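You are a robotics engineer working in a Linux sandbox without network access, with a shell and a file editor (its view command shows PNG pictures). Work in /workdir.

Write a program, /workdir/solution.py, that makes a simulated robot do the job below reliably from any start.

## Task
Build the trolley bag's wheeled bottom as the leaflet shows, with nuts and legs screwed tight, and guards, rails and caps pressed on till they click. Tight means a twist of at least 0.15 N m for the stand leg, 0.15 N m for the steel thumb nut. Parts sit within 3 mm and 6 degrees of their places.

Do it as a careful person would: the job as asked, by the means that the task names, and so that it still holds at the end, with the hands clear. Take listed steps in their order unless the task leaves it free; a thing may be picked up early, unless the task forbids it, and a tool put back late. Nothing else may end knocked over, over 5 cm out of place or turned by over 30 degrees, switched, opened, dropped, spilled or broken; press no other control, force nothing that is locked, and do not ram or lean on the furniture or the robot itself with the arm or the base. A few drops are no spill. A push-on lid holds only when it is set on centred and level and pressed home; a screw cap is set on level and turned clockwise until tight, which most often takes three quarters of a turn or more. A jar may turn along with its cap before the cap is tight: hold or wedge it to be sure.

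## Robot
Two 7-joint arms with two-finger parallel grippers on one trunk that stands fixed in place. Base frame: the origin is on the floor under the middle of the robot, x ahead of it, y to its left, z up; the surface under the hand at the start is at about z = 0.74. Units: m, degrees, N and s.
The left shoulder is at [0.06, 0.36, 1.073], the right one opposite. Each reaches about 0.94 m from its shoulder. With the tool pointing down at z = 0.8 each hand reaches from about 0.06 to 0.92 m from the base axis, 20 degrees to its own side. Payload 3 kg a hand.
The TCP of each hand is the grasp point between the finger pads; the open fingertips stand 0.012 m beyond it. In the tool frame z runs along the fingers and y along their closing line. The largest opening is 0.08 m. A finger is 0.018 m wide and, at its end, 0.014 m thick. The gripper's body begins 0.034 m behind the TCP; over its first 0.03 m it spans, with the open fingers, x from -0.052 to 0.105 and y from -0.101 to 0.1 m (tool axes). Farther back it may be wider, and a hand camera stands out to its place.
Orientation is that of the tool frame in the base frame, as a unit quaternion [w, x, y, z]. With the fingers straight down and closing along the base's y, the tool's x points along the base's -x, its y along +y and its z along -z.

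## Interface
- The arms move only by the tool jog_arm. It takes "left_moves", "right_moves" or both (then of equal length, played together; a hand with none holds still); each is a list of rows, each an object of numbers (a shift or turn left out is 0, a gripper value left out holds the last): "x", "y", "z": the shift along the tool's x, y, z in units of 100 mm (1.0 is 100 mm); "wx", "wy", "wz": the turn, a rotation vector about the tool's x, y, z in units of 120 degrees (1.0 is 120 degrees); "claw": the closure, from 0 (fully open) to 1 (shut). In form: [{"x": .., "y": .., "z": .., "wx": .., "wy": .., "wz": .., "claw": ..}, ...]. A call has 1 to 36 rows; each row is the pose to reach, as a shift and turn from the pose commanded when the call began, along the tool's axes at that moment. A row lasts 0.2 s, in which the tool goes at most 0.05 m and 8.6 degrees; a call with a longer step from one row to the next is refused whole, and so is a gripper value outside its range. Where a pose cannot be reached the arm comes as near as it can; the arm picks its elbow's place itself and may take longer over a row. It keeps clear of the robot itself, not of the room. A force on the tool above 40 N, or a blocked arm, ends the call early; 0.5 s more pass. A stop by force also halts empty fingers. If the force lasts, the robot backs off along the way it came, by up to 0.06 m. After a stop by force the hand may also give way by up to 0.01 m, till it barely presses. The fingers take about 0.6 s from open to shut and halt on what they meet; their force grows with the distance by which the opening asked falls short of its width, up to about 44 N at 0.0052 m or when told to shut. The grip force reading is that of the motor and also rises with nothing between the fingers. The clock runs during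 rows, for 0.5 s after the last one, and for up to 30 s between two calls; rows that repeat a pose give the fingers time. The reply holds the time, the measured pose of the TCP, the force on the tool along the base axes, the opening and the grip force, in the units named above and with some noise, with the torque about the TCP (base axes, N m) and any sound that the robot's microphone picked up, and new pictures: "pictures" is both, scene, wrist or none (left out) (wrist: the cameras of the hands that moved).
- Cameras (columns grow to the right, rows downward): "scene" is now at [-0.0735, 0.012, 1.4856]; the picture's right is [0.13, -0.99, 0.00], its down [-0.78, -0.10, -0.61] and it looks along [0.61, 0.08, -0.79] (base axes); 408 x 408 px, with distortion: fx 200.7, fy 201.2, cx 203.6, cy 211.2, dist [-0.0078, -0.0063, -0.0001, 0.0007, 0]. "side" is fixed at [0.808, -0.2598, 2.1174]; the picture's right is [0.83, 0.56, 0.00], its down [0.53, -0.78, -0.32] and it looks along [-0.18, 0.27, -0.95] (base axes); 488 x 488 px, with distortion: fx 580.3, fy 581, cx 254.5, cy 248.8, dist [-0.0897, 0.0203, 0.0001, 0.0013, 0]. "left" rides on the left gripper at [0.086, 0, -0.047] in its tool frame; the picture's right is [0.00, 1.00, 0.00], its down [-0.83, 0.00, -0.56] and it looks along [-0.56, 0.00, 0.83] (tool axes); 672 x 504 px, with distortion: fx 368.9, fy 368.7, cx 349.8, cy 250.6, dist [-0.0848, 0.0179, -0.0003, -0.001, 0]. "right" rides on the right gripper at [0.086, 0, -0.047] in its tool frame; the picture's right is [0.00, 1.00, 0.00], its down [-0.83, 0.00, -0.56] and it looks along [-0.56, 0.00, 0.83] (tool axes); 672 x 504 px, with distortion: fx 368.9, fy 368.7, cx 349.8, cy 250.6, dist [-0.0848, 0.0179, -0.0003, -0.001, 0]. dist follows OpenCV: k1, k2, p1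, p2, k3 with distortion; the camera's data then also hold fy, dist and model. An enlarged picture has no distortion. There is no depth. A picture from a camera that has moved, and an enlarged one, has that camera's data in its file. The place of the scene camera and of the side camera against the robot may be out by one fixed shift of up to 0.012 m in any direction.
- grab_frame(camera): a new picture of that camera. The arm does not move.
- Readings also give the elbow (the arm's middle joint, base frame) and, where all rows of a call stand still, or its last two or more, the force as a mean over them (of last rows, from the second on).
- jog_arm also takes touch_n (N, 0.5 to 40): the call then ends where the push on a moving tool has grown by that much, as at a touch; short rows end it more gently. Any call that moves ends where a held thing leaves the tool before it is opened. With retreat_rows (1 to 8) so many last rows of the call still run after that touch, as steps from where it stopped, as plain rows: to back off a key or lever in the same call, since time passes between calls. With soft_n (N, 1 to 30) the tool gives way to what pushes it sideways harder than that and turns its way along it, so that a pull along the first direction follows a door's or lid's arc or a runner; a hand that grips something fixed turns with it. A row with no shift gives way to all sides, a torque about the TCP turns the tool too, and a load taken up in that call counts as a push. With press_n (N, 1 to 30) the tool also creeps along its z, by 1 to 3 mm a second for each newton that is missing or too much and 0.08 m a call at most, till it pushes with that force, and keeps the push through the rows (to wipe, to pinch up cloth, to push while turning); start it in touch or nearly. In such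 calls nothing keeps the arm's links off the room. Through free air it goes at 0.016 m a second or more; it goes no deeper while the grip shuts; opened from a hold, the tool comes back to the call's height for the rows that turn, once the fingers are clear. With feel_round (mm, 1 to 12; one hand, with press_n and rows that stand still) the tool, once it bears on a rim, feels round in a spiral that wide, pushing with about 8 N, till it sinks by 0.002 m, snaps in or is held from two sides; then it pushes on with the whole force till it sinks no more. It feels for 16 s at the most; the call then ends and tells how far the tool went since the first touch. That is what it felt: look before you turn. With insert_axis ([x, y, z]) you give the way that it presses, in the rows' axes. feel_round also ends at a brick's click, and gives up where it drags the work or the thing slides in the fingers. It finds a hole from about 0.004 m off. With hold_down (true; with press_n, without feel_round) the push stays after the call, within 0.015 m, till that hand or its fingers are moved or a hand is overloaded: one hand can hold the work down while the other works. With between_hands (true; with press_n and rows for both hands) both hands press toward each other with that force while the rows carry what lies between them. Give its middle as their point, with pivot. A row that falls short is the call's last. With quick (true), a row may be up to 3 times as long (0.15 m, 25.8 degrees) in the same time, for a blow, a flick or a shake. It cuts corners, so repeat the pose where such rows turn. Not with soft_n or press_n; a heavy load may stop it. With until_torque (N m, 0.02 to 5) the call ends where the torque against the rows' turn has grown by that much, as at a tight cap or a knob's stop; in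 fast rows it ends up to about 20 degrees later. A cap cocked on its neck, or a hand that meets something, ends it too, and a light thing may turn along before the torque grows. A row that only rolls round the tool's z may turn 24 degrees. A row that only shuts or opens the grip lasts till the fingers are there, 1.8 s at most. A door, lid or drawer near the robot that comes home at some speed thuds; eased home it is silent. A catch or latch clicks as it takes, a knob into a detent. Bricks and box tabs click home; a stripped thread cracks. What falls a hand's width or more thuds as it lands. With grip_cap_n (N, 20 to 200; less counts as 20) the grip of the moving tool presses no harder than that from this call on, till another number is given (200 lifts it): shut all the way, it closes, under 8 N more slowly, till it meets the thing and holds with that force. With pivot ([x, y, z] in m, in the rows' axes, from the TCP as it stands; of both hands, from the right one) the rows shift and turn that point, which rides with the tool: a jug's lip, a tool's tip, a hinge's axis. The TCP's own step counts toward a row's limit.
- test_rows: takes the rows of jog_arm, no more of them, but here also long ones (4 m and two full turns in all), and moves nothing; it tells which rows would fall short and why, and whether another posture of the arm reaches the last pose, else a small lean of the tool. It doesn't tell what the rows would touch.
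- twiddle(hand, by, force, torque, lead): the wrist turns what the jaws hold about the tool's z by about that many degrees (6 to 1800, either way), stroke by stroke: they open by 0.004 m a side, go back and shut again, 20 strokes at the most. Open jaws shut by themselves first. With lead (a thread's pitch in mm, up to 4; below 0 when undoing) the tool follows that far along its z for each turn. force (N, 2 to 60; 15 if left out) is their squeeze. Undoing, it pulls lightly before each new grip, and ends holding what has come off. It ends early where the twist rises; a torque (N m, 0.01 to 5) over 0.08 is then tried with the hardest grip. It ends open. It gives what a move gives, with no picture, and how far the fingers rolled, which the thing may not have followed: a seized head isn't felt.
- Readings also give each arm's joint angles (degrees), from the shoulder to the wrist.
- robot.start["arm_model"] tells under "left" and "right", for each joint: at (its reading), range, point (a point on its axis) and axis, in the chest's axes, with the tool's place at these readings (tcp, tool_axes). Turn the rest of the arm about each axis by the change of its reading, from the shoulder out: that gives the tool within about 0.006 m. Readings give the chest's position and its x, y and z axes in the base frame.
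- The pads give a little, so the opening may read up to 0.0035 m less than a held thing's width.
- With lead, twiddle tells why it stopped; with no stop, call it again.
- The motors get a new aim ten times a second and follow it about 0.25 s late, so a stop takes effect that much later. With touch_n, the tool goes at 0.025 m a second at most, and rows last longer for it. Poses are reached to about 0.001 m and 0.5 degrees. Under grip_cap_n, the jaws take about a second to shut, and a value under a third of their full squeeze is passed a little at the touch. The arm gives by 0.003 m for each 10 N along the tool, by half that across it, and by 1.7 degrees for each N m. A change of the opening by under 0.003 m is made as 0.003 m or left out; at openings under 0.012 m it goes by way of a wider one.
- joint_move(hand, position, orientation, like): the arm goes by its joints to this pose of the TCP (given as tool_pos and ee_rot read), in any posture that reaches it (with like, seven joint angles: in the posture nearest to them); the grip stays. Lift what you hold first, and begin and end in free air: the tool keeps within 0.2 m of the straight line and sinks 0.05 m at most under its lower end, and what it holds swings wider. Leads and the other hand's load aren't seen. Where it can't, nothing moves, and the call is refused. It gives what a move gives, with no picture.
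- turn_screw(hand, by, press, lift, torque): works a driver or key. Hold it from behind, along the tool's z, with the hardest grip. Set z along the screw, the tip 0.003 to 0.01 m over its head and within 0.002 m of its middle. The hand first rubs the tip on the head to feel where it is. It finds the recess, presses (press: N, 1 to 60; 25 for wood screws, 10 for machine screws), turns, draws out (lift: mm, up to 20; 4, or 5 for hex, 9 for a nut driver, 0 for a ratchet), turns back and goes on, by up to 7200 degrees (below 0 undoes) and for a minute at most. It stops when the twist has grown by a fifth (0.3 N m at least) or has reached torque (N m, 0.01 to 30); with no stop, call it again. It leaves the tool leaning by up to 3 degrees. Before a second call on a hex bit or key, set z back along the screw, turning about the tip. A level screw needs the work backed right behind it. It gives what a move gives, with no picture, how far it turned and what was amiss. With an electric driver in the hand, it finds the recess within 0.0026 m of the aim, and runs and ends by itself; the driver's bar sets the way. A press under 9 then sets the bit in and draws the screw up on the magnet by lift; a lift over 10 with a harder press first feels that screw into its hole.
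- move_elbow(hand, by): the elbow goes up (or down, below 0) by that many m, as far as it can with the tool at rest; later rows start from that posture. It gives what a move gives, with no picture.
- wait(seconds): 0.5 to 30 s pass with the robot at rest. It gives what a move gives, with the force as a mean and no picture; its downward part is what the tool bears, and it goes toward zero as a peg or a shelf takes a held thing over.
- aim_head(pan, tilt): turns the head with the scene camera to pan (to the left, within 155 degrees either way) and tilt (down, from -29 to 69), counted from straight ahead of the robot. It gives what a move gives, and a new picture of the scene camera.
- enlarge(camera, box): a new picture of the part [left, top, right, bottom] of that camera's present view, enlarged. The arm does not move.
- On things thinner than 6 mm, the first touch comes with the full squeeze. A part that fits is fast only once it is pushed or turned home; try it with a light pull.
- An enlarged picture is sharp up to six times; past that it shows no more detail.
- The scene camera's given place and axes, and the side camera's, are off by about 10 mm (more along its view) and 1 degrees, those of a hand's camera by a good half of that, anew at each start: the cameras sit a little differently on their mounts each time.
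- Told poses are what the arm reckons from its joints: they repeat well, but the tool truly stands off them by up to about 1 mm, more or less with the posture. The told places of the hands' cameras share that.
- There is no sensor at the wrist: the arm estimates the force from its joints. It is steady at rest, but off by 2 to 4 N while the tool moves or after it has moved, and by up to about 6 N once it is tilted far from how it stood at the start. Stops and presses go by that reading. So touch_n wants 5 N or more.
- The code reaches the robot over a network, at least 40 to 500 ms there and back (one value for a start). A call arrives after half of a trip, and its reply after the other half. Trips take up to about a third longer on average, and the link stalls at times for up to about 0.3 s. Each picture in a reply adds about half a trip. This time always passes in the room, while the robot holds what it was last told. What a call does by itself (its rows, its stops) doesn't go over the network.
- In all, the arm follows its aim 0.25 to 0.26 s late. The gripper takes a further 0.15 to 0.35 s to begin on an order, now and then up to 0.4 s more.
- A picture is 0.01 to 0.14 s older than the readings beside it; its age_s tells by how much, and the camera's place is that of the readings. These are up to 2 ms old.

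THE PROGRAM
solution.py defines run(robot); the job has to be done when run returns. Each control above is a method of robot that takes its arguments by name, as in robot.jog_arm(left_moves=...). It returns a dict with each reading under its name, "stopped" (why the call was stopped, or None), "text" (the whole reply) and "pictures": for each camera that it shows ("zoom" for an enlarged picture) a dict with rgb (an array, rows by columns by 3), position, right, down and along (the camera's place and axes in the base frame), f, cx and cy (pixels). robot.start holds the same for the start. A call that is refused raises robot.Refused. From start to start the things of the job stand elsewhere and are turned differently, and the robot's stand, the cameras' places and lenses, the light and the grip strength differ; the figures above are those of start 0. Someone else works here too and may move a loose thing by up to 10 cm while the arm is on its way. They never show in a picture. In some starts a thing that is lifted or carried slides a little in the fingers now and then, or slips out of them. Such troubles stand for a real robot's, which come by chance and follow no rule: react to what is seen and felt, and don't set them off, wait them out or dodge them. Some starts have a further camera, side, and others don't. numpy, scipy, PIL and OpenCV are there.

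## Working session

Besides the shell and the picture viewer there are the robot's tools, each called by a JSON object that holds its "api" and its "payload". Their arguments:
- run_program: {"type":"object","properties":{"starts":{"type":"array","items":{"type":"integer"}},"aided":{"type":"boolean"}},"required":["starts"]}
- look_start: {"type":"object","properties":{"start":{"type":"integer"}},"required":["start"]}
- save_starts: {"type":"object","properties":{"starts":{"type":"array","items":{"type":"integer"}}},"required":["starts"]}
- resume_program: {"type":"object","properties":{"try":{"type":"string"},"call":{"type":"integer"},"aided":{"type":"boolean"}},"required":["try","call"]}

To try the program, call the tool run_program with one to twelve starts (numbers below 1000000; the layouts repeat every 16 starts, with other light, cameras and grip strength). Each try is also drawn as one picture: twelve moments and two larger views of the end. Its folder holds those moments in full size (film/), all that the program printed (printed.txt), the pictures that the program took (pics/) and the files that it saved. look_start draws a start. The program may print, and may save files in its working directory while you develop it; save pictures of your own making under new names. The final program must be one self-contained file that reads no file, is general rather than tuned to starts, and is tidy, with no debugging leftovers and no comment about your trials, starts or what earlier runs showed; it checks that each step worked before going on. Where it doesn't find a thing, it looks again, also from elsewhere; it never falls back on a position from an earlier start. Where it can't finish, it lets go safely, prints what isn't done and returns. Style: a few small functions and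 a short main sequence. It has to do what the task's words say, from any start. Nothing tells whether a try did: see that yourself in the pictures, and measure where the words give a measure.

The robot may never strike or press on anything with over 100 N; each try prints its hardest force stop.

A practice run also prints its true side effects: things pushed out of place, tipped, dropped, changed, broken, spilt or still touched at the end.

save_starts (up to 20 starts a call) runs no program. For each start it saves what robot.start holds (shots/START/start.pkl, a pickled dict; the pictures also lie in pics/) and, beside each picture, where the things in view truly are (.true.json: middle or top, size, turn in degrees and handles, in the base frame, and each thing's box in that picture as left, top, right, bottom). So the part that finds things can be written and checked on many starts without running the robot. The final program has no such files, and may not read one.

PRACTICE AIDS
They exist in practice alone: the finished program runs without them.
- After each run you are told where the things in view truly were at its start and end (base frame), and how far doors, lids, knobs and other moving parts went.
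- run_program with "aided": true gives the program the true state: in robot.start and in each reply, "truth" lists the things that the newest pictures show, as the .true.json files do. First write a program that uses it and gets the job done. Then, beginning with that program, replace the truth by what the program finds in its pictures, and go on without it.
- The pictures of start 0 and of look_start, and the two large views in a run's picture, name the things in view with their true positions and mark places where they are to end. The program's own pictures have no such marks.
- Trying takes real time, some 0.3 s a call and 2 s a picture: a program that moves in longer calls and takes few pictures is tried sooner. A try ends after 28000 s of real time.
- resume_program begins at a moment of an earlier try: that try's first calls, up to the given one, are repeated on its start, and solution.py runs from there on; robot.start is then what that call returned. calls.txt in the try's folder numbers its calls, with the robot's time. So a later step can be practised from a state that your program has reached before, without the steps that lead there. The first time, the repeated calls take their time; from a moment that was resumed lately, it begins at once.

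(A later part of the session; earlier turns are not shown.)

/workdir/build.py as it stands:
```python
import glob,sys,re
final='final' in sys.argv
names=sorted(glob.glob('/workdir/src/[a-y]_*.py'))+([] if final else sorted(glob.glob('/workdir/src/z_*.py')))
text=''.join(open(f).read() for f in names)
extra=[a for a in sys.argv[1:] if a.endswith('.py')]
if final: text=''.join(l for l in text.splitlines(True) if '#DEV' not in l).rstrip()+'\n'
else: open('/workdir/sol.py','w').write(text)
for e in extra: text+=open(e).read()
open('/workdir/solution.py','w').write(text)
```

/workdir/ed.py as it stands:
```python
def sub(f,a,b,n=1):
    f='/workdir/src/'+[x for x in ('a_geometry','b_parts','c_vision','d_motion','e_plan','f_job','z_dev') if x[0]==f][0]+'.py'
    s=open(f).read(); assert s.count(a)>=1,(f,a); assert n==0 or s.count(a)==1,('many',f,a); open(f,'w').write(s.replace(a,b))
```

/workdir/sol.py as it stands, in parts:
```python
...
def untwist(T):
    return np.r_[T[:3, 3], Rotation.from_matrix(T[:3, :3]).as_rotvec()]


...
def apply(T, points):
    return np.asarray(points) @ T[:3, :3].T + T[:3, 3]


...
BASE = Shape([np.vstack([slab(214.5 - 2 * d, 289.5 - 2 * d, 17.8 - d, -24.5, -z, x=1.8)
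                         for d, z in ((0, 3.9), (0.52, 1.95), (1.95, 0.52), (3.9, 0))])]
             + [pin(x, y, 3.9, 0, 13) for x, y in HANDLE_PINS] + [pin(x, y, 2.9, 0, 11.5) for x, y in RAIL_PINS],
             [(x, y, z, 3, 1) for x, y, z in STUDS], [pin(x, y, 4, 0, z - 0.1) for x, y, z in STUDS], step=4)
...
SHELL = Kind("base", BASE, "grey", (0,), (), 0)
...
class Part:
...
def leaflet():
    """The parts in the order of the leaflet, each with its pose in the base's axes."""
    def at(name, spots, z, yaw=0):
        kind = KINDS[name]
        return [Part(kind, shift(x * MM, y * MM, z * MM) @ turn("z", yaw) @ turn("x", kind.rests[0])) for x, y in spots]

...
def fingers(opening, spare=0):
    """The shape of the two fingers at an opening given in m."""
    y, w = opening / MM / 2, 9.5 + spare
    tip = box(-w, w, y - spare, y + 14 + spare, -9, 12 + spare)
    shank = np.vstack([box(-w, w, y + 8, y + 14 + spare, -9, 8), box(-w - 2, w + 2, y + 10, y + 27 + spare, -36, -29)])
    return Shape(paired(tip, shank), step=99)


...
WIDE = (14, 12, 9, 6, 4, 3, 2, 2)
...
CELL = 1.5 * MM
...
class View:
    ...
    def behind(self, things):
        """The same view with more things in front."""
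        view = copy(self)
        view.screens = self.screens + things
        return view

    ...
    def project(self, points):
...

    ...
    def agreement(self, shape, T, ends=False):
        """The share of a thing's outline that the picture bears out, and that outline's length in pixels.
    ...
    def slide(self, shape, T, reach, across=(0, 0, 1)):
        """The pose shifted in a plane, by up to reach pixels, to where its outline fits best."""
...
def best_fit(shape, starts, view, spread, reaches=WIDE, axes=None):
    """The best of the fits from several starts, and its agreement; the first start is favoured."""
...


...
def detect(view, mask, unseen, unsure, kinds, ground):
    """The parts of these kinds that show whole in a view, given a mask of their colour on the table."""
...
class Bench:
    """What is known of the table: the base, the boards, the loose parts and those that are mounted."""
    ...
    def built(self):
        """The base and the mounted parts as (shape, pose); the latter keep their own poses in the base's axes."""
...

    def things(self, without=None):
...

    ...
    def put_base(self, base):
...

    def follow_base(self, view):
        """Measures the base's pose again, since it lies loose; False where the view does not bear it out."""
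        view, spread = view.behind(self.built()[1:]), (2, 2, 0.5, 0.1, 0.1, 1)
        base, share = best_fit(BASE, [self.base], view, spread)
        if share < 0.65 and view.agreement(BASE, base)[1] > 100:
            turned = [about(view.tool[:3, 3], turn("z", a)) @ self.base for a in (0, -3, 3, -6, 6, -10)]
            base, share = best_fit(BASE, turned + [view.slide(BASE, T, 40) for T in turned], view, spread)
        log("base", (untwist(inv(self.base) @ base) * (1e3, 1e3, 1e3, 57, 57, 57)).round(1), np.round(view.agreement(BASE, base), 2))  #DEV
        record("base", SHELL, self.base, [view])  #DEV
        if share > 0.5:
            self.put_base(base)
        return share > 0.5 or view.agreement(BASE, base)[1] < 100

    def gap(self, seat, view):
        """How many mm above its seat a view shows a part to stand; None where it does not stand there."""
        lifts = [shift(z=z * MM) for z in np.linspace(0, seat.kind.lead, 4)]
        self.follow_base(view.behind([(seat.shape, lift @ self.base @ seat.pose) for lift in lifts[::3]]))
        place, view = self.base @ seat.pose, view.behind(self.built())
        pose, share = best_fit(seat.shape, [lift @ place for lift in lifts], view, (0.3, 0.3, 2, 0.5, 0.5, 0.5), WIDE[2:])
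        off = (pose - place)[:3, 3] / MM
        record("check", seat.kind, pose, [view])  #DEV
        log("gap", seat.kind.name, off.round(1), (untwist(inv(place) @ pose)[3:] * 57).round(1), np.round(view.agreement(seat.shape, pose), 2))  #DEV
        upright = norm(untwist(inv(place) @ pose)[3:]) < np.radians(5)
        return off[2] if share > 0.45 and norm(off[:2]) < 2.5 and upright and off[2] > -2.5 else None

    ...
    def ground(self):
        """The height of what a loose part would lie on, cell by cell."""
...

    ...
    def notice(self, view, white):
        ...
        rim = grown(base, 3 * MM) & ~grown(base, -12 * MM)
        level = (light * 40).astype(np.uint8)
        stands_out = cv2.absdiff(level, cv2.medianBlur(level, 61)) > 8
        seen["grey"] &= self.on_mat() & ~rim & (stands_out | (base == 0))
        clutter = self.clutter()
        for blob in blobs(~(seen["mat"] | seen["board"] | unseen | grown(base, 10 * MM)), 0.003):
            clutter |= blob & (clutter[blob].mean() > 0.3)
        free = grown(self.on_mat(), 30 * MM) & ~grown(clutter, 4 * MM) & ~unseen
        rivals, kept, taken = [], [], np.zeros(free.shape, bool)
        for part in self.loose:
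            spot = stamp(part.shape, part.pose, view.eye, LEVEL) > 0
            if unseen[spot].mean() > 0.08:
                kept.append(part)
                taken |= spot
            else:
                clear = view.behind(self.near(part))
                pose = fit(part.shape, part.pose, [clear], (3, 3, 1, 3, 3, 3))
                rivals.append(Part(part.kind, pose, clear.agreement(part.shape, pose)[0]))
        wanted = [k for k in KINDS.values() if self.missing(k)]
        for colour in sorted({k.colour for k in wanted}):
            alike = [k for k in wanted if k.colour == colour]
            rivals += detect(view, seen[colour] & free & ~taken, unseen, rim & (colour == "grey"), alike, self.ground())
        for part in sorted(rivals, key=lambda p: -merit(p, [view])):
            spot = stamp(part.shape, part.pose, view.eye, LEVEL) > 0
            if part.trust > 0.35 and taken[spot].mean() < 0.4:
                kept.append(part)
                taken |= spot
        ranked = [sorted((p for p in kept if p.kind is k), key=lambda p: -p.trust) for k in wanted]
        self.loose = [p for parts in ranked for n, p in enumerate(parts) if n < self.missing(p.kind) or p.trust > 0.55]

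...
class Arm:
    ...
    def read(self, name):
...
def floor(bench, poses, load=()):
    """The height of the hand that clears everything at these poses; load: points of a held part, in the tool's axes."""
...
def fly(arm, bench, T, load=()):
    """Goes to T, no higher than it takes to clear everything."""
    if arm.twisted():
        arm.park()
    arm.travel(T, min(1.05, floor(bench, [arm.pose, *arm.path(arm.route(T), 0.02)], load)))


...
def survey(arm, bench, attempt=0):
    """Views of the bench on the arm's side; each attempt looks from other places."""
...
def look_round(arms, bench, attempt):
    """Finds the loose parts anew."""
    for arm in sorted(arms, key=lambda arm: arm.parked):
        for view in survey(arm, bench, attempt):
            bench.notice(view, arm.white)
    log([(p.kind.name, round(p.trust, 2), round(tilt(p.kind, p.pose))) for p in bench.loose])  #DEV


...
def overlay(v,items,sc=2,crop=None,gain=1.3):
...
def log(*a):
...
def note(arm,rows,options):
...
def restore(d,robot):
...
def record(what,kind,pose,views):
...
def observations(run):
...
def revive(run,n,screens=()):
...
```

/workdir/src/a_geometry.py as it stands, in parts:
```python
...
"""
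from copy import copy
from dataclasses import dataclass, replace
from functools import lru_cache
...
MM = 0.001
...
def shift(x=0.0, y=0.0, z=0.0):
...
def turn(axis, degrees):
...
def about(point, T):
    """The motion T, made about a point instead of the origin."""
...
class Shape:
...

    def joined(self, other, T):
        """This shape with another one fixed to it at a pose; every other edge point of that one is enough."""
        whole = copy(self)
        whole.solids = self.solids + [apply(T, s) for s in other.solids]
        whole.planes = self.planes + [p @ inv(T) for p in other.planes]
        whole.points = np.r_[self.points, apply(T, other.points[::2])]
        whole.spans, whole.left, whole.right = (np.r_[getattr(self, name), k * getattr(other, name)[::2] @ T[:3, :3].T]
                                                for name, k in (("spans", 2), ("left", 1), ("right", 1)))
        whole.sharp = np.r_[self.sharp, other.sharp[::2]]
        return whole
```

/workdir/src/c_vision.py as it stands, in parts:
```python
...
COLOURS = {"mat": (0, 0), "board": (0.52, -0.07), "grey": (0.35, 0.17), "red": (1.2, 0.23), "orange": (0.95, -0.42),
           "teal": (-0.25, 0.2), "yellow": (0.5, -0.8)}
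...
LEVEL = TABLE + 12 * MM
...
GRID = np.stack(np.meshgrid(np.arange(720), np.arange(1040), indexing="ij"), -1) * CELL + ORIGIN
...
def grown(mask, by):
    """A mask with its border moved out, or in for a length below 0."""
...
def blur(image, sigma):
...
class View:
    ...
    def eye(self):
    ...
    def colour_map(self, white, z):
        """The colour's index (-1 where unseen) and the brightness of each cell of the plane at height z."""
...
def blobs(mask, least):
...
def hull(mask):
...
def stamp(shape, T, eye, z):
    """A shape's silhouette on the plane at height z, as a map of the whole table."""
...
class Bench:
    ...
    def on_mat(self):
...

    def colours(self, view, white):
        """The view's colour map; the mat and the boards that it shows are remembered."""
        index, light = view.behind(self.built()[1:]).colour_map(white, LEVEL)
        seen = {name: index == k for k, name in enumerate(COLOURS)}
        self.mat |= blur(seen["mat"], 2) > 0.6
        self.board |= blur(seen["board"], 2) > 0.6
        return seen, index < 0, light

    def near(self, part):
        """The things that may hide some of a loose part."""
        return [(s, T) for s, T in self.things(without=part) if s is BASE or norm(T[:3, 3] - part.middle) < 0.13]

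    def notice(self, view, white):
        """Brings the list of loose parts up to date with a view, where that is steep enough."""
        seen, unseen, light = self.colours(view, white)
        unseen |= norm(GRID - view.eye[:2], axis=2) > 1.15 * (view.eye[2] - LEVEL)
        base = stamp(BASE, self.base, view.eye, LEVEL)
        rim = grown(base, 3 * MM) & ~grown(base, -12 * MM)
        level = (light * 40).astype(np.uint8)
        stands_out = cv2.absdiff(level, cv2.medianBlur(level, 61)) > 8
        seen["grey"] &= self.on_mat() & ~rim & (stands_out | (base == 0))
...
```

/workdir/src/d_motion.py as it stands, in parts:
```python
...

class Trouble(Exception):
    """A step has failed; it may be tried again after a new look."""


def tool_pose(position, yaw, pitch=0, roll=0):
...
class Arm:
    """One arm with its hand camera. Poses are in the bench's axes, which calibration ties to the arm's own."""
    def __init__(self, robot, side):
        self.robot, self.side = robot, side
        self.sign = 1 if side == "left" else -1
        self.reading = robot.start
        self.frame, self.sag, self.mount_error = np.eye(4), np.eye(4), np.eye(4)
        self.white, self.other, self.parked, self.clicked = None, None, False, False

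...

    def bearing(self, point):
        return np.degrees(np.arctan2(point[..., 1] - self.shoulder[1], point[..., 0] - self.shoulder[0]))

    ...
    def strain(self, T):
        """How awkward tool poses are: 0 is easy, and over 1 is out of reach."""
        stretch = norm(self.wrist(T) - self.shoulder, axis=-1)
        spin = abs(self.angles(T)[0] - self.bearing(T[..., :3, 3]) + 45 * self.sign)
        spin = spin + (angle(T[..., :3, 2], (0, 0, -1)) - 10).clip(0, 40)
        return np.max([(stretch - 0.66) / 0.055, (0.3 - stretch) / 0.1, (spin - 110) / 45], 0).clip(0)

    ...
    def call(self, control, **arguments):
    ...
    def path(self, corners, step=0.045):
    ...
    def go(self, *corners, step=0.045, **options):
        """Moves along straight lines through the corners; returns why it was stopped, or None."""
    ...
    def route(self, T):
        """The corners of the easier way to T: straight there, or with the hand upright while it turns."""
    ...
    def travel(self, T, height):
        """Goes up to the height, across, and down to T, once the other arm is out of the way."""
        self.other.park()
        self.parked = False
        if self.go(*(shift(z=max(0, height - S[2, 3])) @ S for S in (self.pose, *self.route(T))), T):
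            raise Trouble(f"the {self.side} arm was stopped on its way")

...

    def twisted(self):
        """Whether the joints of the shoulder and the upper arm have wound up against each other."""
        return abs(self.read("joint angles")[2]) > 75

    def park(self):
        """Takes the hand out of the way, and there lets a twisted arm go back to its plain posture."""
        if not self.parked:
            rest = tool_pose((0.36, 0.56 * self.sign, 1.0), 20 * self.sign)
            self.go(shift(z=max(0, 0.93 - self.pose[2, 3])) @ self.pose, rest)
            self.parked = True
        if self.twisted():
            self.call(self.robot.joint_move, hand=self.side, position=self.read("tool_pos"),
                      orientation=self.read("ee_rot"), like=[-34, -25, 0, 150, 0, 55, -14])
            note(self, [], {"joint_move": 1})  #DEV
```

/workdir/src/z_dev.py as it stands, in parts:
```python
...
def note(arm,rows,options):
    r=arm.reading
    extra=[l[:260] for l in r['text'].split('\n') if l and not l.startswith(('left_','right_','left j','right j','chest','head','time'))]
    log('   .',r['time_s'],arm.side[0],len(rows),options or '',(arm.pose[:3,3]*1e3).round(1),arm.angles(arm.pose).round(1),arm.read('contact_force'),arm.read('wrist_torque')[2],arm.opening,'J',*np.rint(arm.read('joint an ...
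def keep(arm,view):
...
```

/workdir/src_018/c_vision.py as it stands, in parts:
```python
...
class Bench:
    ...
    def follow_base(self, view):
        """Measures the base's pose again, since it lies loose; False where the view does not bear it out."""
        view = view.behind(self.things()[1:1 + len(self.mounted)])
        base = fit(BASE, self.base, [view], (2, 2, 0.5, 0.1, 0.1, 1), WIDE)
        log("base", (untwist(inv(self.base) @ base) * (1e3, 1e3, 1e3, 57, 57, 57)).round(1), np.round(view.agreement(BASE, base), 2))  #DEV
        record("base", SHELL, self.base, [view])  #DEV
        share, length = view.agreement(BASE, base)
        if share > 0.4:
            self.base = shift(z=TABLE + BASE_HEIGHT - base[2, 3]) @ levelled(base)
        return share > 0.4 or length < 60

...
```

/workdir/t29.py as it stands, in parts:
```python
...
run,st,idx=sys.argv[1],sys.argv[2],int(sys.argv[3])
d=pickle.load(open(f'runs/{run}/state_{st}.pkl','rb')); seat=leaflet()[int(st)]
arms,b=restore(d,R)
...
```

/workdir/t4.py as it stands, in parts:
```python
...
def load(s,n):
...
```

```bash
cd /workdir; cat > t35.py <<'E'
from sol import *
import pickle,sys
for run in sys.argv[1:]:
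    out=pickle.load(open(f'/tmp/{run}.pkl','rb'))
    for name,k in (('whole',4),('whole+base',5),('base',6)):
        # jump at the centre between consecutive fits, worst of the four corners
        P=np.array([[.09,.11,0],[-.08,.11,0],[.09,-.11,0],[-.08,-.11,0]])
        j=np.array([norm((apply(a[k],P)-apply(b[k],P))[:,:2],axis=1).mean()*1e3 for a,b in zip(out,out[1:])])
        print(run,name,np.percentile(j,[25,50,75,90]).round(2),(j>2.5).sum())
    s=np.array([o[7][0] for o in out]); print(' shares',np.percentile(s,[0,2,5,10,25,50,75,100]).round(2))
    for o in out:
        if o[7][0]<0.5: print('   ',o[0],o[1],o[2],(untwist(inv(o[3])@o[4])[[0,1,2,5]]*(1e3,1e3,1e3,57)).round(1),np.round(o[7],2),np.round(o[8],2))
E
python3 t35.py 022_start17 022_start22 022_start27 022_start31
```

```text
022_start17 whole [0.2  0.34 0.57 0.91] 2
022_start17 whole+base [0.2  0.33 0.58 0.88] 2
022_start17 base [0.2  0.31 0.55 1.06] 9
 shares [0.49 0.52 0.53 0.55 0.6  0.65 0.71 0.94]
    53 tighten 2 [-0.6 -0.8  0.4  0.3] [   0.49 4790.96] [  0.67 781.9 ]
    54 tighten 2 [-0.2 -0.6  0.2  0.4] [   0.49 4641.89] [  0.73 700.53]
022_start22 whole [0.28 0.49 0.77 1.41] 10
022_start22 whole+base [0.3  0.53 0.78 1.14] 10
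022_start22 base [0.3  0.53 0.8  2.21] 16
 shares [0.23 0.48 0.5  0.54 0.57 0.63 0.66 0.89]
    40 hover nut 2 [-0.9  0.5  0.5 -0.1] [   0.47 3997.36] [  0.84 920.48]
    42 screw 2 [ 0.2 -0.2  0.8  0.2] [   0.49 3619.71] [  0.86 886.42]
    62 tighten 2 [ 0.1  0.2  0.1 -0.3] [   0.49 4405.71] [  0.67 830.29]
    114 tighten 4 [ 1.   0.4 -0.  -0. ] [   0.23 4156.95] [  0.08 302.26]
    178 hover rail 8 [ 2.7  3.1  0.5 -0.3] [   0.44 3436.26] [  0.85 773.98]
    179 check rail 8 [ 1.8  4.   0.3 -2.1] [   0.33 3496.9 ] [  0.25 756.06]
022_start27 whole [0.26 0.41 0.71 1.16] 5
022_start27 whole+base [0.28 0.46 0.74 1.06] 5
022_start27 base [0.27 0.47 1.16 3.58] 22
 shares [0.25 0.56 0.58 0.59 0.63 0.68 0.75 0.93]
    92 tighten 4 [ 0.3 -2.1 -0.5 -0.2] [   0.27 3845.49] [  0.59 451.31]
    244 screw 15 [-0.5 -0.2 -0.4 -0. ] [   0.25 3957.01] [  0.34 635.88]
022_start31 whole [0.25 0.37 0.7  1.06] 7
022_start31 whole+base [0.25 0.4  0.6  1.15] 5
022_start31 base [0.24 0.4  0.7  2.59] 19
 shares [0.36 0.44 0.48 0.51 0.57 0.63 0.68 0.93]
    41 tighten 2 [ 0.1 -0.1  0.  -0.3] [   0.44 4023.2 ] [  0.73 694.41]
    45 tighten 2 [ 1.1 -0.7  0.3 -0.1] [   0.5  4587.17] [  0.33 495.13]
    48 tighten 2 [-0.2 -0.3  0.6  0.3] [   0.46 4109.16] [  0.72 697.87]
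    50 tighten 2 [ 0.8 -1.   0.2  0.8] [   0.44 4246.72] [  0.65 680.31]
    51 tighten 2 [-0.7 -0.8  0.4  0.2] [   0.47 4007.71] [  0.82 387.76]
    52 tighten 2 [-0.9 -0.6  0.3 -0.1] [   0.49 4536.33] [  0.23 468.29]
    55 tighten 2 [ 0.4 -0.1  0.3  0.5] [   0.49 4093.69] [  0.74 691.01]
    56 tighten 2 [ 0.3 -0.2 -0.1  0.2] [   0.46 4131.06] [  0.74 671.34]
    57 tighten 2 [ 0.2 -0.4  0.   0.1] [   0.44 4156.51] [  0.74 651.62]
    91 screw 4 [ 0.   1.3  0.5 -0.3] [   0.48 4009.32] [  0.71 843.71]
    100 tighten 4 [-0.1  0.1  1.1 -0.1] [   0.44 3853.51] [  0.79 411.53]
    147 check kick plate 6 [ 1.   1.1 -0.5 -0.1] [   0.46 2224.31] [  0.82 564.13]
    206 screw 14 [-3.9 -2.8  0.2 -2.1] [   0.36 4085.3 ] [  0.39 769.89]
```

```bash
cd /workdir; python3 - <<'E'
from ed import sub
import re
s=open('src/a_geometry.py').read()
i=s.index('\n    def joined(self'); j=s.index('        return whole\n')+len('        return whole\n')
s=s[:i]+'''

def joined(things):
    """One shape made of several (shape, pose); every other edge point of theirs is enough."""
    whole = copy(things[0][0])
    whole.solids = [apply(T, solid) for shape, T in things for solid in shape.solids]
    whole.planes = [planes @ inv(T) for shape, T in things for planes in shape.planes]
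    rows = [np.c_[apply(T, s.points), 2 * s.spans @ T[:3, :3].T, s.left @ T[:3, :3].T, s.right @ T[:3, :3].T]
            for s, T in things]
    whole.points, whole.spans, whole.left, whole.right = np.split(np.vstack(rows)[::2], 4, axis=1)
    whole.sharp = np.concatenate([shape.sharp for shape, _ in things])[::2]
    return whole
'''+s[j:]
open('src/a_geometry.py','w').write(s)
s=open('src/c_vision.py').read()
i=s.index('    def follow_base'); j=s.index('    def gap(')
s=s[:i]+'''    def follow_base(self, view):
        """Measures the loose base again, with all that is on it; False where the view does not bear it out."""
        shape, spread = joined([(s, inv(self.base) @ T) for s, T in self.built()]), (2, 2, 0.5, 0.1, 0.1, 1)
        base, share = best_fit(shape, [self.base], view, spread)
        hidden = view.agreement(shape, base)[1] < 100
        if share < (0.53 if self.mounted else 0.65) and not hidden:
            turned = [about(view.tool[:3, 3], turn("z", a)) @ self.base for a in (0, -2, 2, -4, 4, -7, -10)]
            base, share = best_fit(shape, [base] + [view.slide(shape, T, 40) for T in turned], view, spread, WIDE[3:])
        log("base", (untwist(inv(self.base) @ base) * (1e3, 1e3, 1e3, 57, 57, 57)).round(1), np.round(view.agreement(shape, base), 2))  #DEV
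        record("base", SHELL, self.base, [view.behind(self.built()[1:])])  #DEV
        if share > 0.42:
            self.put_base(base)
        return share > 0.42 or hidden

'''+s[j:]
open('src/c_vision.py','w').write(s)
E
python3 build.py; cat > t36.py <<'E'
from sol import *
import sol,sys,glob,time,pickle
L=leaflet()
def split(scr,pose):
    for k in range(len(scr)):
        if all(len(scr)-k<=20 and s[0]==p.kind.name and np.allclose(inv(pose)@s[1],p.pose,atol=1e-6) for s,p in zip(scr[k:],L)): return scr[:k],len(scr)-k
    return scr,0
LAST=[]
sol.log=lambda *a: LAST.append(a); sol.record=lambda *a: None
for run in sys.argv[1:]:
    t0=time.time(); prev=None; J=[]; S=[]
    for what,name,pose,vs in observations(run):
        if what!='base': continue
        n,scr=vs[0]; rest,m=split(scr,pose); v=revive(run,n,rest)
        b=Bench(pose); b.mounted=L[:m]; ok=b.follow_base(v); sh=LAST[-1][2]; S.append(sh[0])
        P=np.array([[.09,.11,0],[-.08,.11,0],[.09,-.11,0],[-.08,-.11,0]])
        if prev is not None:
            j=norm((apply(prev,P)-apply(b.base,P))[:,:2],axis=1).mean()*1e3; J.append(j)
            if j>2 or sh[0]<0.47: print(run,n,v.p['tag'],m,ok,(untwist(inv(prev)@b.base)[[0,1,5]]*(1e3,1e3,57)).round(1),sh,flush=True)
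        prev=b.base
    print(run,len(J),round(time.time()-t0),np.percentile(J,[25,50,75,90]).round(2),np.percentile(S,[0,2,10,50]))
E
export OMP_NUM_THREADS=1 OPENBLAS_NUM_THREADS=1; (python3 t36.py 022_start17 022_start22 022_start23 > /tmp/a.txt & python3 t36.py 022_start27 022_start31 022_start30 > /tmp/b.txt; wait); cat /tmp/a.txt /tmp/b.txt
```

```text
022_start17 265 screw 15 True [ 2.6 -1.2 -1.3] [   0.65 3496.86]
022_start17 273 base again 16 True [-13.    2.2   1.5] [   0.7  7433.77]
022_start17 188 54 [0.21 0.35 0.65 0.93] [0.49   0.5252 0.55   0.65  ]
022_start22 32 base again 2 True [-73.5  -0.6   1.4] [   0.74 3529.97]
022_start22 59 screw 2 True [-4.1  3.1 -2.4] [   0.6  2866.62]
022_start22 97 screw 4 True [-0.7  1.9 -0.4] [   0.58 3867.73]
022_start22 114 tighten 4 True [ 6.3  4.5 -3. ] [   0.52 4391.15]
022_start22 148 hover kick plate 6 True [ 0.2  2.2 -0.1] [   0.67 1870.92]
022_start22 177 hover rail 8 True [-0.6  4.  -0.4] [   0.5  3526.22]
022_start22 178 hover rail 8 True [ 2.5  2.6 -0.4] [   0.52 3449.3 ]
022_start22 179 check rail 8 True [ 4.4  1.1 -0.4] [   0.69 2998.78]
022_start22 259 screw 15 True [ 2.4 -2.1 -0.7] [   0.73 4635.38]
022_start22 265 base again 16 True [ 63.3 -11.5   6.2] [   0.69 7278.83]
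022_start22 280 check guard 18 True [ 3.   3.6 -0.7] [   0.68 4313.28]
022_start22 168 55 [0.29 0.51 0.78 1.36] [0.48  0.5   0.548 0.63 ]
022_start23 44 screw 2 True [-10.5   9.7  -5.9] [   0.62 3239.86]
022_start23 47 tighten 2 True [-4.4  3.1 -2.3] [   0.58 4374.72]
022_start23 75 screw 3 True [-2.  -0.1 -1.4] [   0.7  2911.34]
022_start23 96 tighten 4 True [ 0.8  0.3 -0.3] [   0.46 4036.63]
022_start23 111 tighten 4 True [ 4.5  3.1 -2.2] [   0.62 3925.15]
022_start23 142 screw 5 True [ 1.6 -0.5 -1.5] [   0.72 2392.1 ]
022_start23 158 check rail 7 True [ 3.9  2.1 -0. ] [   0.75 3327.37]
022_start23 232 screw 15 True [ 0.2 -2.2 -0. ] [   0.69 3502.71]
022_start23 250 screw 15 True [ 1.9 -1.3 -1.2] [   0.54 5701.75]
022_start23 257 base again 16 True [ 3.  -7.3 15.1] [   0.7  7032.76]
022_start23 183 90 [0.27 0.42 0.66 1.3 ] [0.46 0.49 0.52 0.63]
022_start27 148 check rail 8 True [2.  1.2 0. ] [   0.68 3793.02]
022_start27 244 screw 15 False [ 8.9 -0.2 -0.1] [   0.24 3962.04]
022_start27 245 base again 15 True [-8.2  0.1  0.1] [   0.75 7394.55]
022_start27 286 base again 15 True [-14.8   3.7   3. ] [   0.75 7360.6 ]
022_start27 157 39 [0.26 0.44 0.7  1.1 ] [0.24 0.57 0.59 0.68]
022_start31 45 tighten 2 True [ 0.5 -0.1  0.1] [   0.46 4614.66]
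022_start31 50 tighten 2 True [ 1.3 -0.3  0.6] [   0.44 4287.68]
022_start31 52 tighten 2 True [ 0.2 -0.1  0.1] [   0.46 4565.67]
022_start31 100 tighten 4 True [ 0.2  0.2 -0. ] [   0.46 3866.84]
022_start31 122 hover nut 5 True [-0.9  3.1 -0.5] [   0.57 2463.31]
022_start31 147 check kick plate 6 True [0.6 2.8 0.5] [   0.46 2218.86]
022_start31 191 tighten 14 True [-1.7  2.   0.1] [   0.59 4256.86]
022_start31 206 screw 14 True [-7.  -4.8 -3.8] [   0.6  4190.04]
022_start31 237 screw 15 True [ 0.8 -1.6 -0.9] [   0.65 3837.02]
022_start31 259 check guard 18 True [ 0.3 -3.5 -0.4] [   0.71 4561.04]
022_start31 176 70 [0.25 0.39 0.74 1.05] [0.44 0.46 0.53 0.63]
022_start30 168 check cap 11 True [-2.8 -1.5 -0.2] [   0.67 3634.9 ]
022_start30 234 screw 15 True [2.9 1.5 0.3] [   0.67 4049.52]
022_start30 169 62 [0.29 0.46 0.71 0.89] [0.47 0.5  0.53 0.64]
```

```bash
cd /workdir; python3 - <<'E'
from ed import sub
sub('c','''        if share > 0.42:
            self.put_base(base)
        return share > 0.42 or hidden''','''        if share > 0.4:
            self.put_base(base)
        return share > 0.4 or hidden''')
sub('z' if False else 'd','''        return np.max([(stretch - 0.66) / 0.055, (0.3 - stretch) / 0.1, (spin - 110) / 45], 0).clip(0)''',
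'''        across = -self.sign * self.bearing(T[..., :3, 3])
        return np.max([(stretch - 0.66) / 0.055, (0.3 - stretch) / 0.1, (spin - 110) / 45, (across - 48) / 17], 0).clip(0)''')
s=open('src/d_motion.py').read()
i=s.index('    def twisted(self)')
s=s[:i]+'''    def twisted(self):
        """Whether the upper arm or the forearm has wound up on the way."""
        return max(map(abs, self.read("joint angles")[2:5:2])) > 45

    def park(self):
        """Takes the hand out of the way, and there lets a twisted arm go back to its plain posture."""
        rest = tool_pose((0.36, 0.56 * self.sign, 1.0), 20 * self.sign)
        if not self.at(rest):
            self.go(shift(z=max(0, 0.93 - self.pose[2, 3])) @ self.pose, rest)
        if self.twisted() or not self.at(rest):
            with suppress(Trouble):
                self.call(self.robot.joint_move, hand=self.side, position=rest[:3, 3].tolist(), like=PLAIN_POSTURE,
                          orientation=np.roll(Rotation.from_matrix(rest[:3, :3]).as_quat(), 1).tolist())
            note(self, [], {"joint_move": 1})  #DEV
'''
s=s.replace('''        self.white, self.other, self.parked, self.clicked = None, None, False, False''','''        self.white, self.other, self.clicked = None, None, False''')
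s=s.replace('''        self.other.park()
        self.parked = False
''','''        self.other.park()
''')
s=s.replace('''    def bearing(self, point):''','''    def at(self, T):
        miss = untwist(inv(self.pose) @ T)
        return norm(miss[:3]) < 0.02 and norm(miss[3:]) < 0.1

    def bearing(self, point):''')
s=s.replace('''class Trouble(Exception):''','''PLAIN_POSTURE = [-34, -25, 0, 150, 0, 55, -14]


class Trouble(Exception):''')
open('src/d_motion.py','w').write(s)
sub('a','from copy import copy\n','from contextlib import suppress\nfrom copy import copy\n')
sub('f','''    """Goes to T, no higher than it takes to clear everything."""
    if arm.twisted():
        arm.park()
    arm.travel(T, min(1.05, floor(bench, [arm.pose, *arm.path(arm.route(T), 0.02)], load)))
''','''    """Goes to T, just high enough to clear everything even if the load slides down in the fingers."""
    for afresh in (arm.twisted() and not len(load), True):
        if afresh:
            arm.park()
        arm.travel(T, min(1.05, floor(bench, [arm.pose, *arm.path(arm.route(T), 0.02)], load) + 0.015))
        if arm.at(T):
            return
    raise Trouble(f"the {arm.side} arm does not get to the place")
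''')
E
grep -n "parked" src/*.py
```

```text
src/f_job.py:108:    for arm in sorted(arms, key=lambda arm: arm.parked):
src/f_job.py:455:        find_base_again(min(arms, key=lambda arm: arm.parked), bench)
src/z_dev.py:32:    d=dict(arms={a.side:(a.frame,a.sag,a.mount_error,a.white,a.parked) for a in arms},base=bench.base,mat=np.packbits(bench.mat),board=np.packbits(bench.board),
src/z_dev.py:37:    for a in arms: a.frame,a.sag,a.mount_error,a.white,a.parked=d['arms'][a.side]
```

```bash
cd /workdir; python3 - <<'E'
from ed import sub
sub('d','''        self.white, self.other, self.clicked = None, None, False
''','''        self.white, self.other, self.clicked = None, None, False
        self.rest = tool_pose((0.36, 0.56 * self.sign, 1.0), 20 * self.sign)
''')
s=open('src/d_motion.py').read()
i=s.index('    def park(self)')
s=s[:i]+'''    def parked(self):
        return self.at(self.rest)

    def park(self):
        """Takes the hand out of the way, and there lets a twisted arm go back to its plain posture."""
        if not self.parked():
            self.go(shift(z=max(0, 0.93 - self.pose[2, 3])) @ self.pose, self.rest)
        if self.twisted() or not self.parked():
            orientation = np.roll(Rotation.from_matrix(self.rest[:3, :3]).as_quat(), 1)
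            with suppress(Trouble):
                self.call(self.robot.joint_move, hand=self.side, position=self.rest[:3, 3].tolist(),
                          orientation=orientation.tolist(), like=PLAIN_POSTURE)
            note(self, [], {"joint_move": 1})  #DEV
'''
open('src/d_motion.py','w').write(s)
sub('f','sorted(arms, key=lambda arm: arm.parked)','sorted(arms, key=Arm.parked)')
sub('f','min(arms, key=lambda arm: arm.parked)','min(arms, key=Arm.parked)')
s=open('src/z_dev.py').read()
s=s.replace('a.white,a.parked) for','a.white,0) for').replace('a.white,a.parked=d','a.white,_=d').replace(".astype(int)[:3]",".astype(int),'E',round(arm.read('elbow')[2],2)")
open('src/z_dev.py','w').write(s)

s=open('src/c_vision.py').read()
i=s.index('    def colours(self'); j=s.index('    def near(self')
s=s[:i]+'''    def colours(self, view, white):
        """The view's colour map; the mat and the boards that it shows are remembered."""
        index, light = view.colour_map(white, LEVEL)
        seen = {name: index == k for k, name in enumerate(COLOURS)}
        self.mat |= blur(seen["mat"], 2) > 0.6
        self.board |= (blur(seen["board"], 2) > 0.6) & ~self.covered(view)
        return seen, index < 0, light

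    def covered(self, view, but=None):
        """Where the mounted parts show in a view's map, but for those of one colour."""
        spots = [stamp(p.shape, self.base @ p.pose, view.eye, LEVEL) for p in self.mounted if p.kind.colour != but]
        return grown(sum(spots, np.zeros(self.mat.shape, np.uint8)) > 0, 3 * MM)

'''+s[j:]
i=s.index('    def notice(self, view')
s=s[:i]+'''    def candidates(self, view, white, margin):
        """The cells that a view does not show, and by colour those where a loose part may be and those in doubt."""
        seen, unseen, light = self.colours(view, white)
        unseen |= norm(GRID - view.eye[:2], axis=2) > 1.15 * (view.eye[2] - LEVEL)
        base, clutter = stamp(BASE, self.base, view.eye, LEVEL) > 0, self.clutter()
        covered, rim = self.covered(view), grown(base, 3 * MM) & ~grown(base, -12 * MM)
        for blob in blobs(~(seen["mat"] | seen["board"] | unseen | covered | grown(base, 10 * MM)), 0.003):
            clutter |= blob & (clutter[blob].mean() > 0.3)
        free = grown(self.on_mat(), 30 * MM) | (margin > 0) & hull(self.mat)
        free &= ~grown(clutter, 4 * MM) & ~unseen
        level = (light * 40).astype(np.uint8)
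        stands_out = cv2.absdiff(level, cv2.medianBlur(level, 61)) > 8
        masks = {name: (mask & free & ~self.covered(view, "grey"), covered) for name, mask in seen.items()}
        masks["grey"] = seen["grey"] & free & ~rim & ~covered & (stands_out | self.on_mat() & ~base), covered | rim
        return unseen, masks

'''+s[i:]
open('src/c_vision.py','w').write(s)
E
sed -n '/def notice(self, view/,$p' src/c_vision.py | head -5
```

```text
    def notice(self, view, white):
        """Brings the list of loose parts up to date with a view, where that is steep enough."""
        seen, unseen, light = self.colours(view, white)
        unseen |= norm(GRID - view.eye[:2], axis=2) > 1.15 * (view.eye[2] - LEVEL)
        base = stamp(BASE, self.base, view.eye, LEVEL)
```

```bash
cd /workdir; python3 - <<'E'
from ed import sub
sub('c','''        free = grown(self.on_mat(), 30 * MM) | (margin > 0) & hull(self.mat)
        free &= ~grown(clutter, 4 * MM) & ~unseen
''','''        beyond = cv2.distanceTransform(np.uint8(~self.on_mat()), cv2.DIST_L2, 3) * CELL
        free = (beyond < margin) & ~grown(clutter, 4 * MM) & ~unseen
''')
sub('c','''        masks = {name: (mask & free & ~self.covered(view, "grey"), covered) for name, mask in seen.items()}
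        masks["grey"] = seen["grey"] & free & ~rim & ~covered & (stands_out | self.on_mat() & ~base), covered | rim
''','''        coloured = self.covered(view, but="grey")
        masks = {name: (mask & free & ~coloured, covered) for name, mask in seen.items()}
        masks["grey"] = seen["grey"] & free & ~rim & ~covered & (stands_out | (beyond == 0) & ~base), covered | rim
''')
s=open('src/c_vision.py').read()
i=s.index('    def notice(self, view'); j=s.index('        rivals, kept, taken')
s=s[:i]+'''    def notice(self, view, white, margin=0.03):
        """Brings the list of loose parts up to date with a view, where that is steep and within a margin of the mat."""
        unseen, masks = self.candidates(view, white, margin)
'''+s[j:]
s=s.replace("np.zeros(free.shape, bool)","np.zeros(unseen.shape, bool)")
s=s.replace('''            alike = [k for k in wanted if k.colour == colour]
            rivals += detect(view, seen[colour] & free & ~taken, unseen, rim & (colour == "grey"), alike, self.ground())
''','''            (mask, unsure), alike = masks[colour], [k for k in wanted if k.colour == colour]
            rivals += detect(view.behind(self.built()[1:]), mask & ~taken, unseen, unsure, alike, self.ground())
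''')
open('src/c_vision.py','w').write(s)
sub('f','''        for view in survey(arm, bench, attempt):
            bench.notice(view, arm.white)
''','''        for view in survey(arm, bench, attempt):
            bench.notice(view, arm.white, 0.03 if attempt < 2 else 0.25)
''')
E
python3 build.py; cat > t37.py <<'E'
# t37.py RUN STATE margin n... : notice on pictures with the bench of a state
from sol import *
import sol,sys,pickle,time
run,st,margin=sys.argv[1:4]; ns=[int(a) for a in sys.argv[4:]]
class R: start={}
arms,b=restore(pickle.load(open(f'runs/{run}/state_{st}.pkl','rb')),R)
sol.log=lambda *a:None; sol.record=lambda *a:None
ims=[]
bases={vs[0][0]:pose for what,name,pose,vs in observations(run) if what=='base'}
k=min([n for n in bases if n>max(ns)]); b.base=bases[k]
for n in ns:
    v=revive(run,n); t=time.time(); b.notice(v,v.p['white'],float(margin))
    print(n,round(time.time()-t,1),[(p.kind.name,round(p.trust,2),tuple((p.middle*1e3).round().astype(int))) for p in b.loose if p.kind.colour=='grey'], len(b.loose))
    im=overlay(v,[(p.shape,p.pose,f'{p.kind.name} {p.trust:.2f}') for p in b.loose],sc=.79); cv2.putText(im,str(n),(4,14),0,.5,(0,255,0)); ims.append(im)
while len(ims)%3: ims.append(ims[0]*0)
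cv2.imwrite('v/a.png',np.vstack([np.hstack(ims[k:k+3]) for k in range(0,len(ims),3)]))
E
grep -n "picture.*survey\|^STATE\|TROUBLE" runs/022_start18/log.txt | sed -n '10,60p' | awk '{printf "%s %s %s | ", $2,$3,$4}'; echo; python3 t37.py 022_start27 15 0.03 248 249 250 251 252 253 254 255 256
```

```text
3 417.0  | 4 674.4  | the nut has | picture 86 survey | picture 87 survey | picture 88 survey | picture 89 survey | picture 90 survey | picture 91 survey | picture 92 survey | picture 93 survey | 5 1053.3  | no nut is | picture 126 survey | picture 127 survey | picture 128 survey | picture 129 survey | picture 130 survey | picture 131 survey | picture 132 survey | picture 133 survey | no nut is | picture 137 survey | picture 138 survey | picture 139 survey | picture 140 survey | picture 141 survey | picture 142 survey | picture 143 survey | picture 144 survey | picture 145 survey | picture 146 survey | no nut is | picture 150 survey | picture 151 survey | picture 152 survey | picture 153 survey | picture 154 survey | picture 155 survey | picture 156 survey | picture 157 survey | picture 158 survey | picture 159 survey | no nut is | picture 163 survey | picture 164 survey | picture 165 survey | picture 166 survey | picture 167 survey | picture 168 survey | picture 169 survey | 
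248 0.5 [('leg', 0.67, (515, 129, 777))] 5
249 0.5 [('leg', 0.67, (515, 129, 777))] 5
250 0.7 [('leg', 0.67, (515, 129, 777))] 5
251 0.9 [('leg', 0.67, (515, 129, 777))] 5
252 0.5 [('leg', 0.67, (515, 129, 777))] 5
253 0.8 [('leg', 0.67, (515, 129, 777))] 5
254 1.3 [('leg', 0.67, (515, 129, 777))] 5
255 2.1 [] 4
256 2.0 [('leg', 0.56, (541, -146, 780))] 5
```

View /workdir/v/a.png

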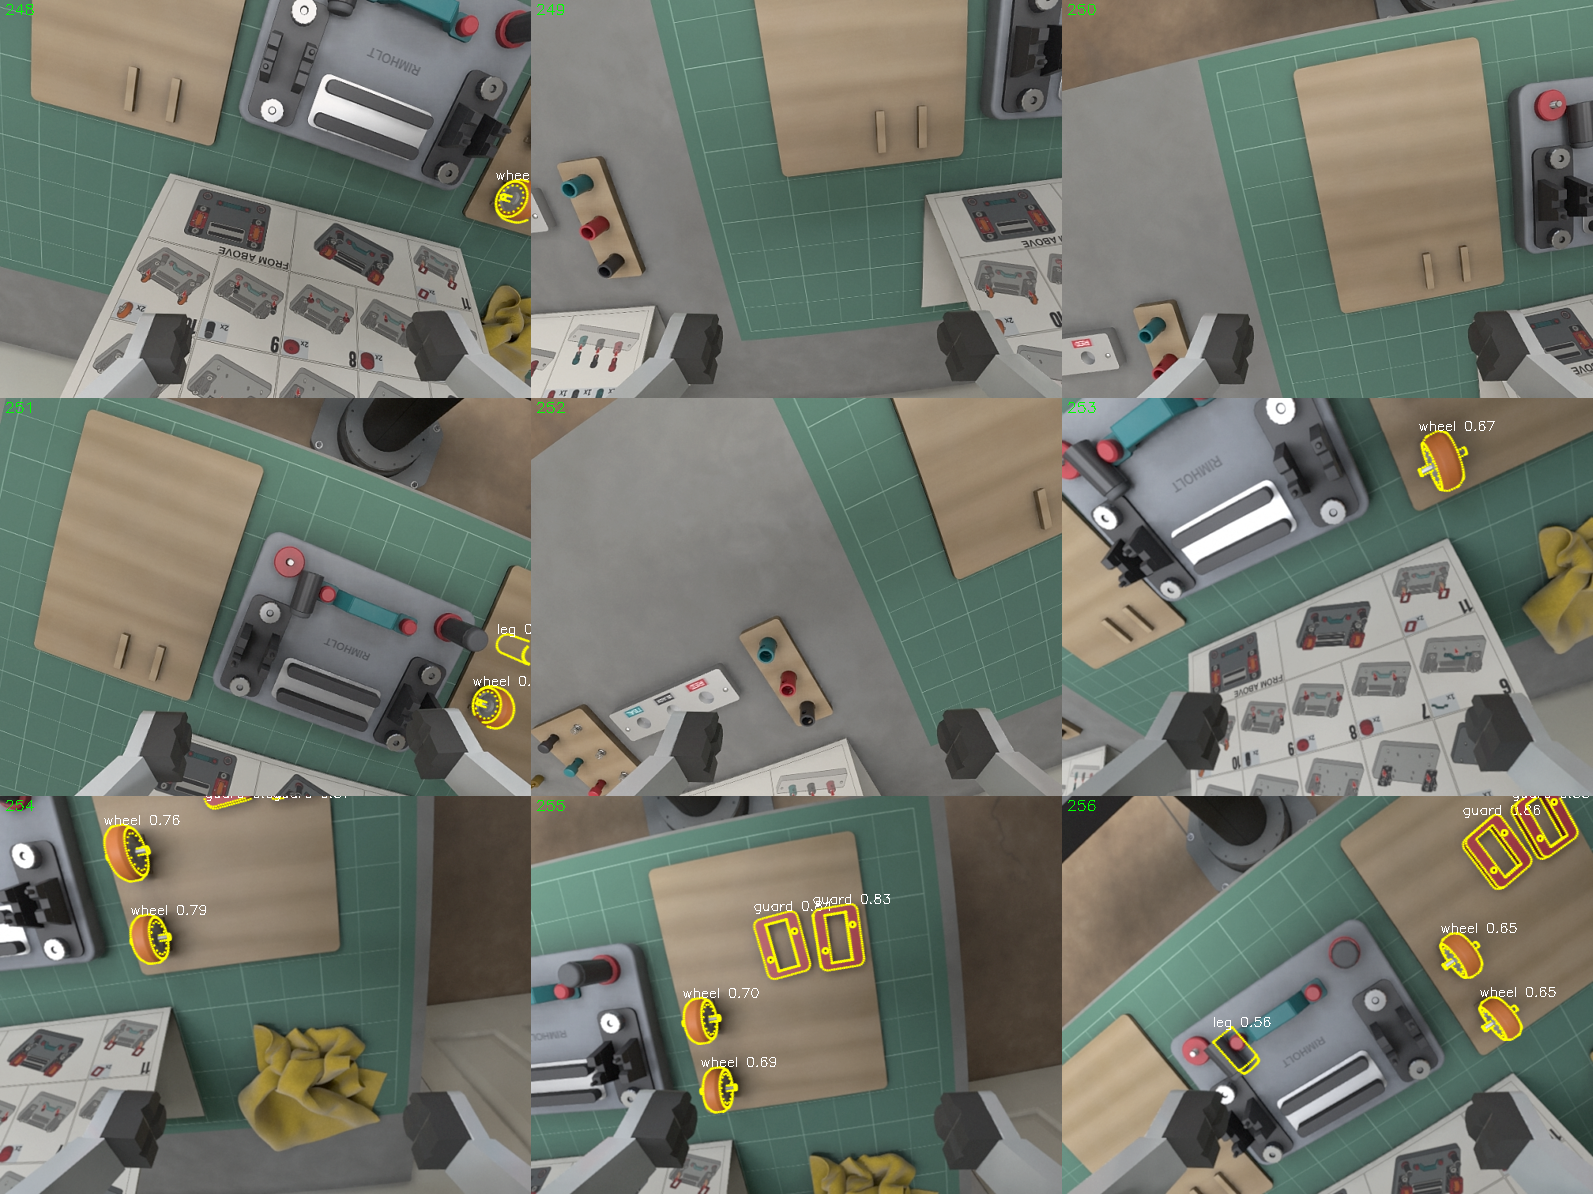

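```bash
cd /workdir; cat > t38.py <<'E'
# t38.py RUN:STATE:n ... masks
from sol import *
import sol,sys,pickle,time
class R: start={}
sol.log=lambda *a:None; sol.record=lambda *a:None
ims=[]
for a in sys.argv[1:]:
    run,st,n=a.split(':'); n=int(n)
    arms,b=restore(pickle.load(open(f'runs/{run}/state_{st}.pkl','rb')),R)
    bases={vs[0][0]:pose for what,name,pose,vs in observations(run) if what=='base'}
    b.base=bases[min([k for k in bases if k>n])]
    v=revive(run,n); b.follow_base(v); unseen,masks=b.candidates(v,v.p['white'],0.25)
    at=v.project(np.c_[GRID.reshape(-1,2),np.full(GRID.size//2,LEVEL)]).reshape(GRID.shape).astype(np.float32)
    top=cv2.remap(v.rgb[...,::-1].copy(),at,None,cv2.INTER_LINEAR); top=(255*(top/255.)**.7).astype(np.uint8)
    m=top.copy(); m[masks['grey'][1]]//=2; m[masks['grey'][0]]=(0,255,255)
    ij=np.argwhere(~unseen); lo,hi=ij.min(0),ij.max(0)
    im=np.hstack([x[lo[0]:hi[0],lo[1]:hi[1]][::-1,::-1] for x in (top,m)]); k=min(790/im.shape[1],500/im.shape[0]); im=cv2.resize(im,None,fx=k,fy=k)
    ims.append(np.pad(im,((0,502-im.shape[0]),(0,792-im.shape[1]),(0,0))))
while len(ims)%2: ims.append(ims[0]*0)
cv2.imwrite('v/a.png',np.vstack([np.hstack(ims[k:k+2]) for k in range(0,len(ims),2)]))
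E
python3 t38.py 022_start27:15:251 022_start27:15:246 022_start18:5:128 022_start18:5:141
```

```text
(no output)
```

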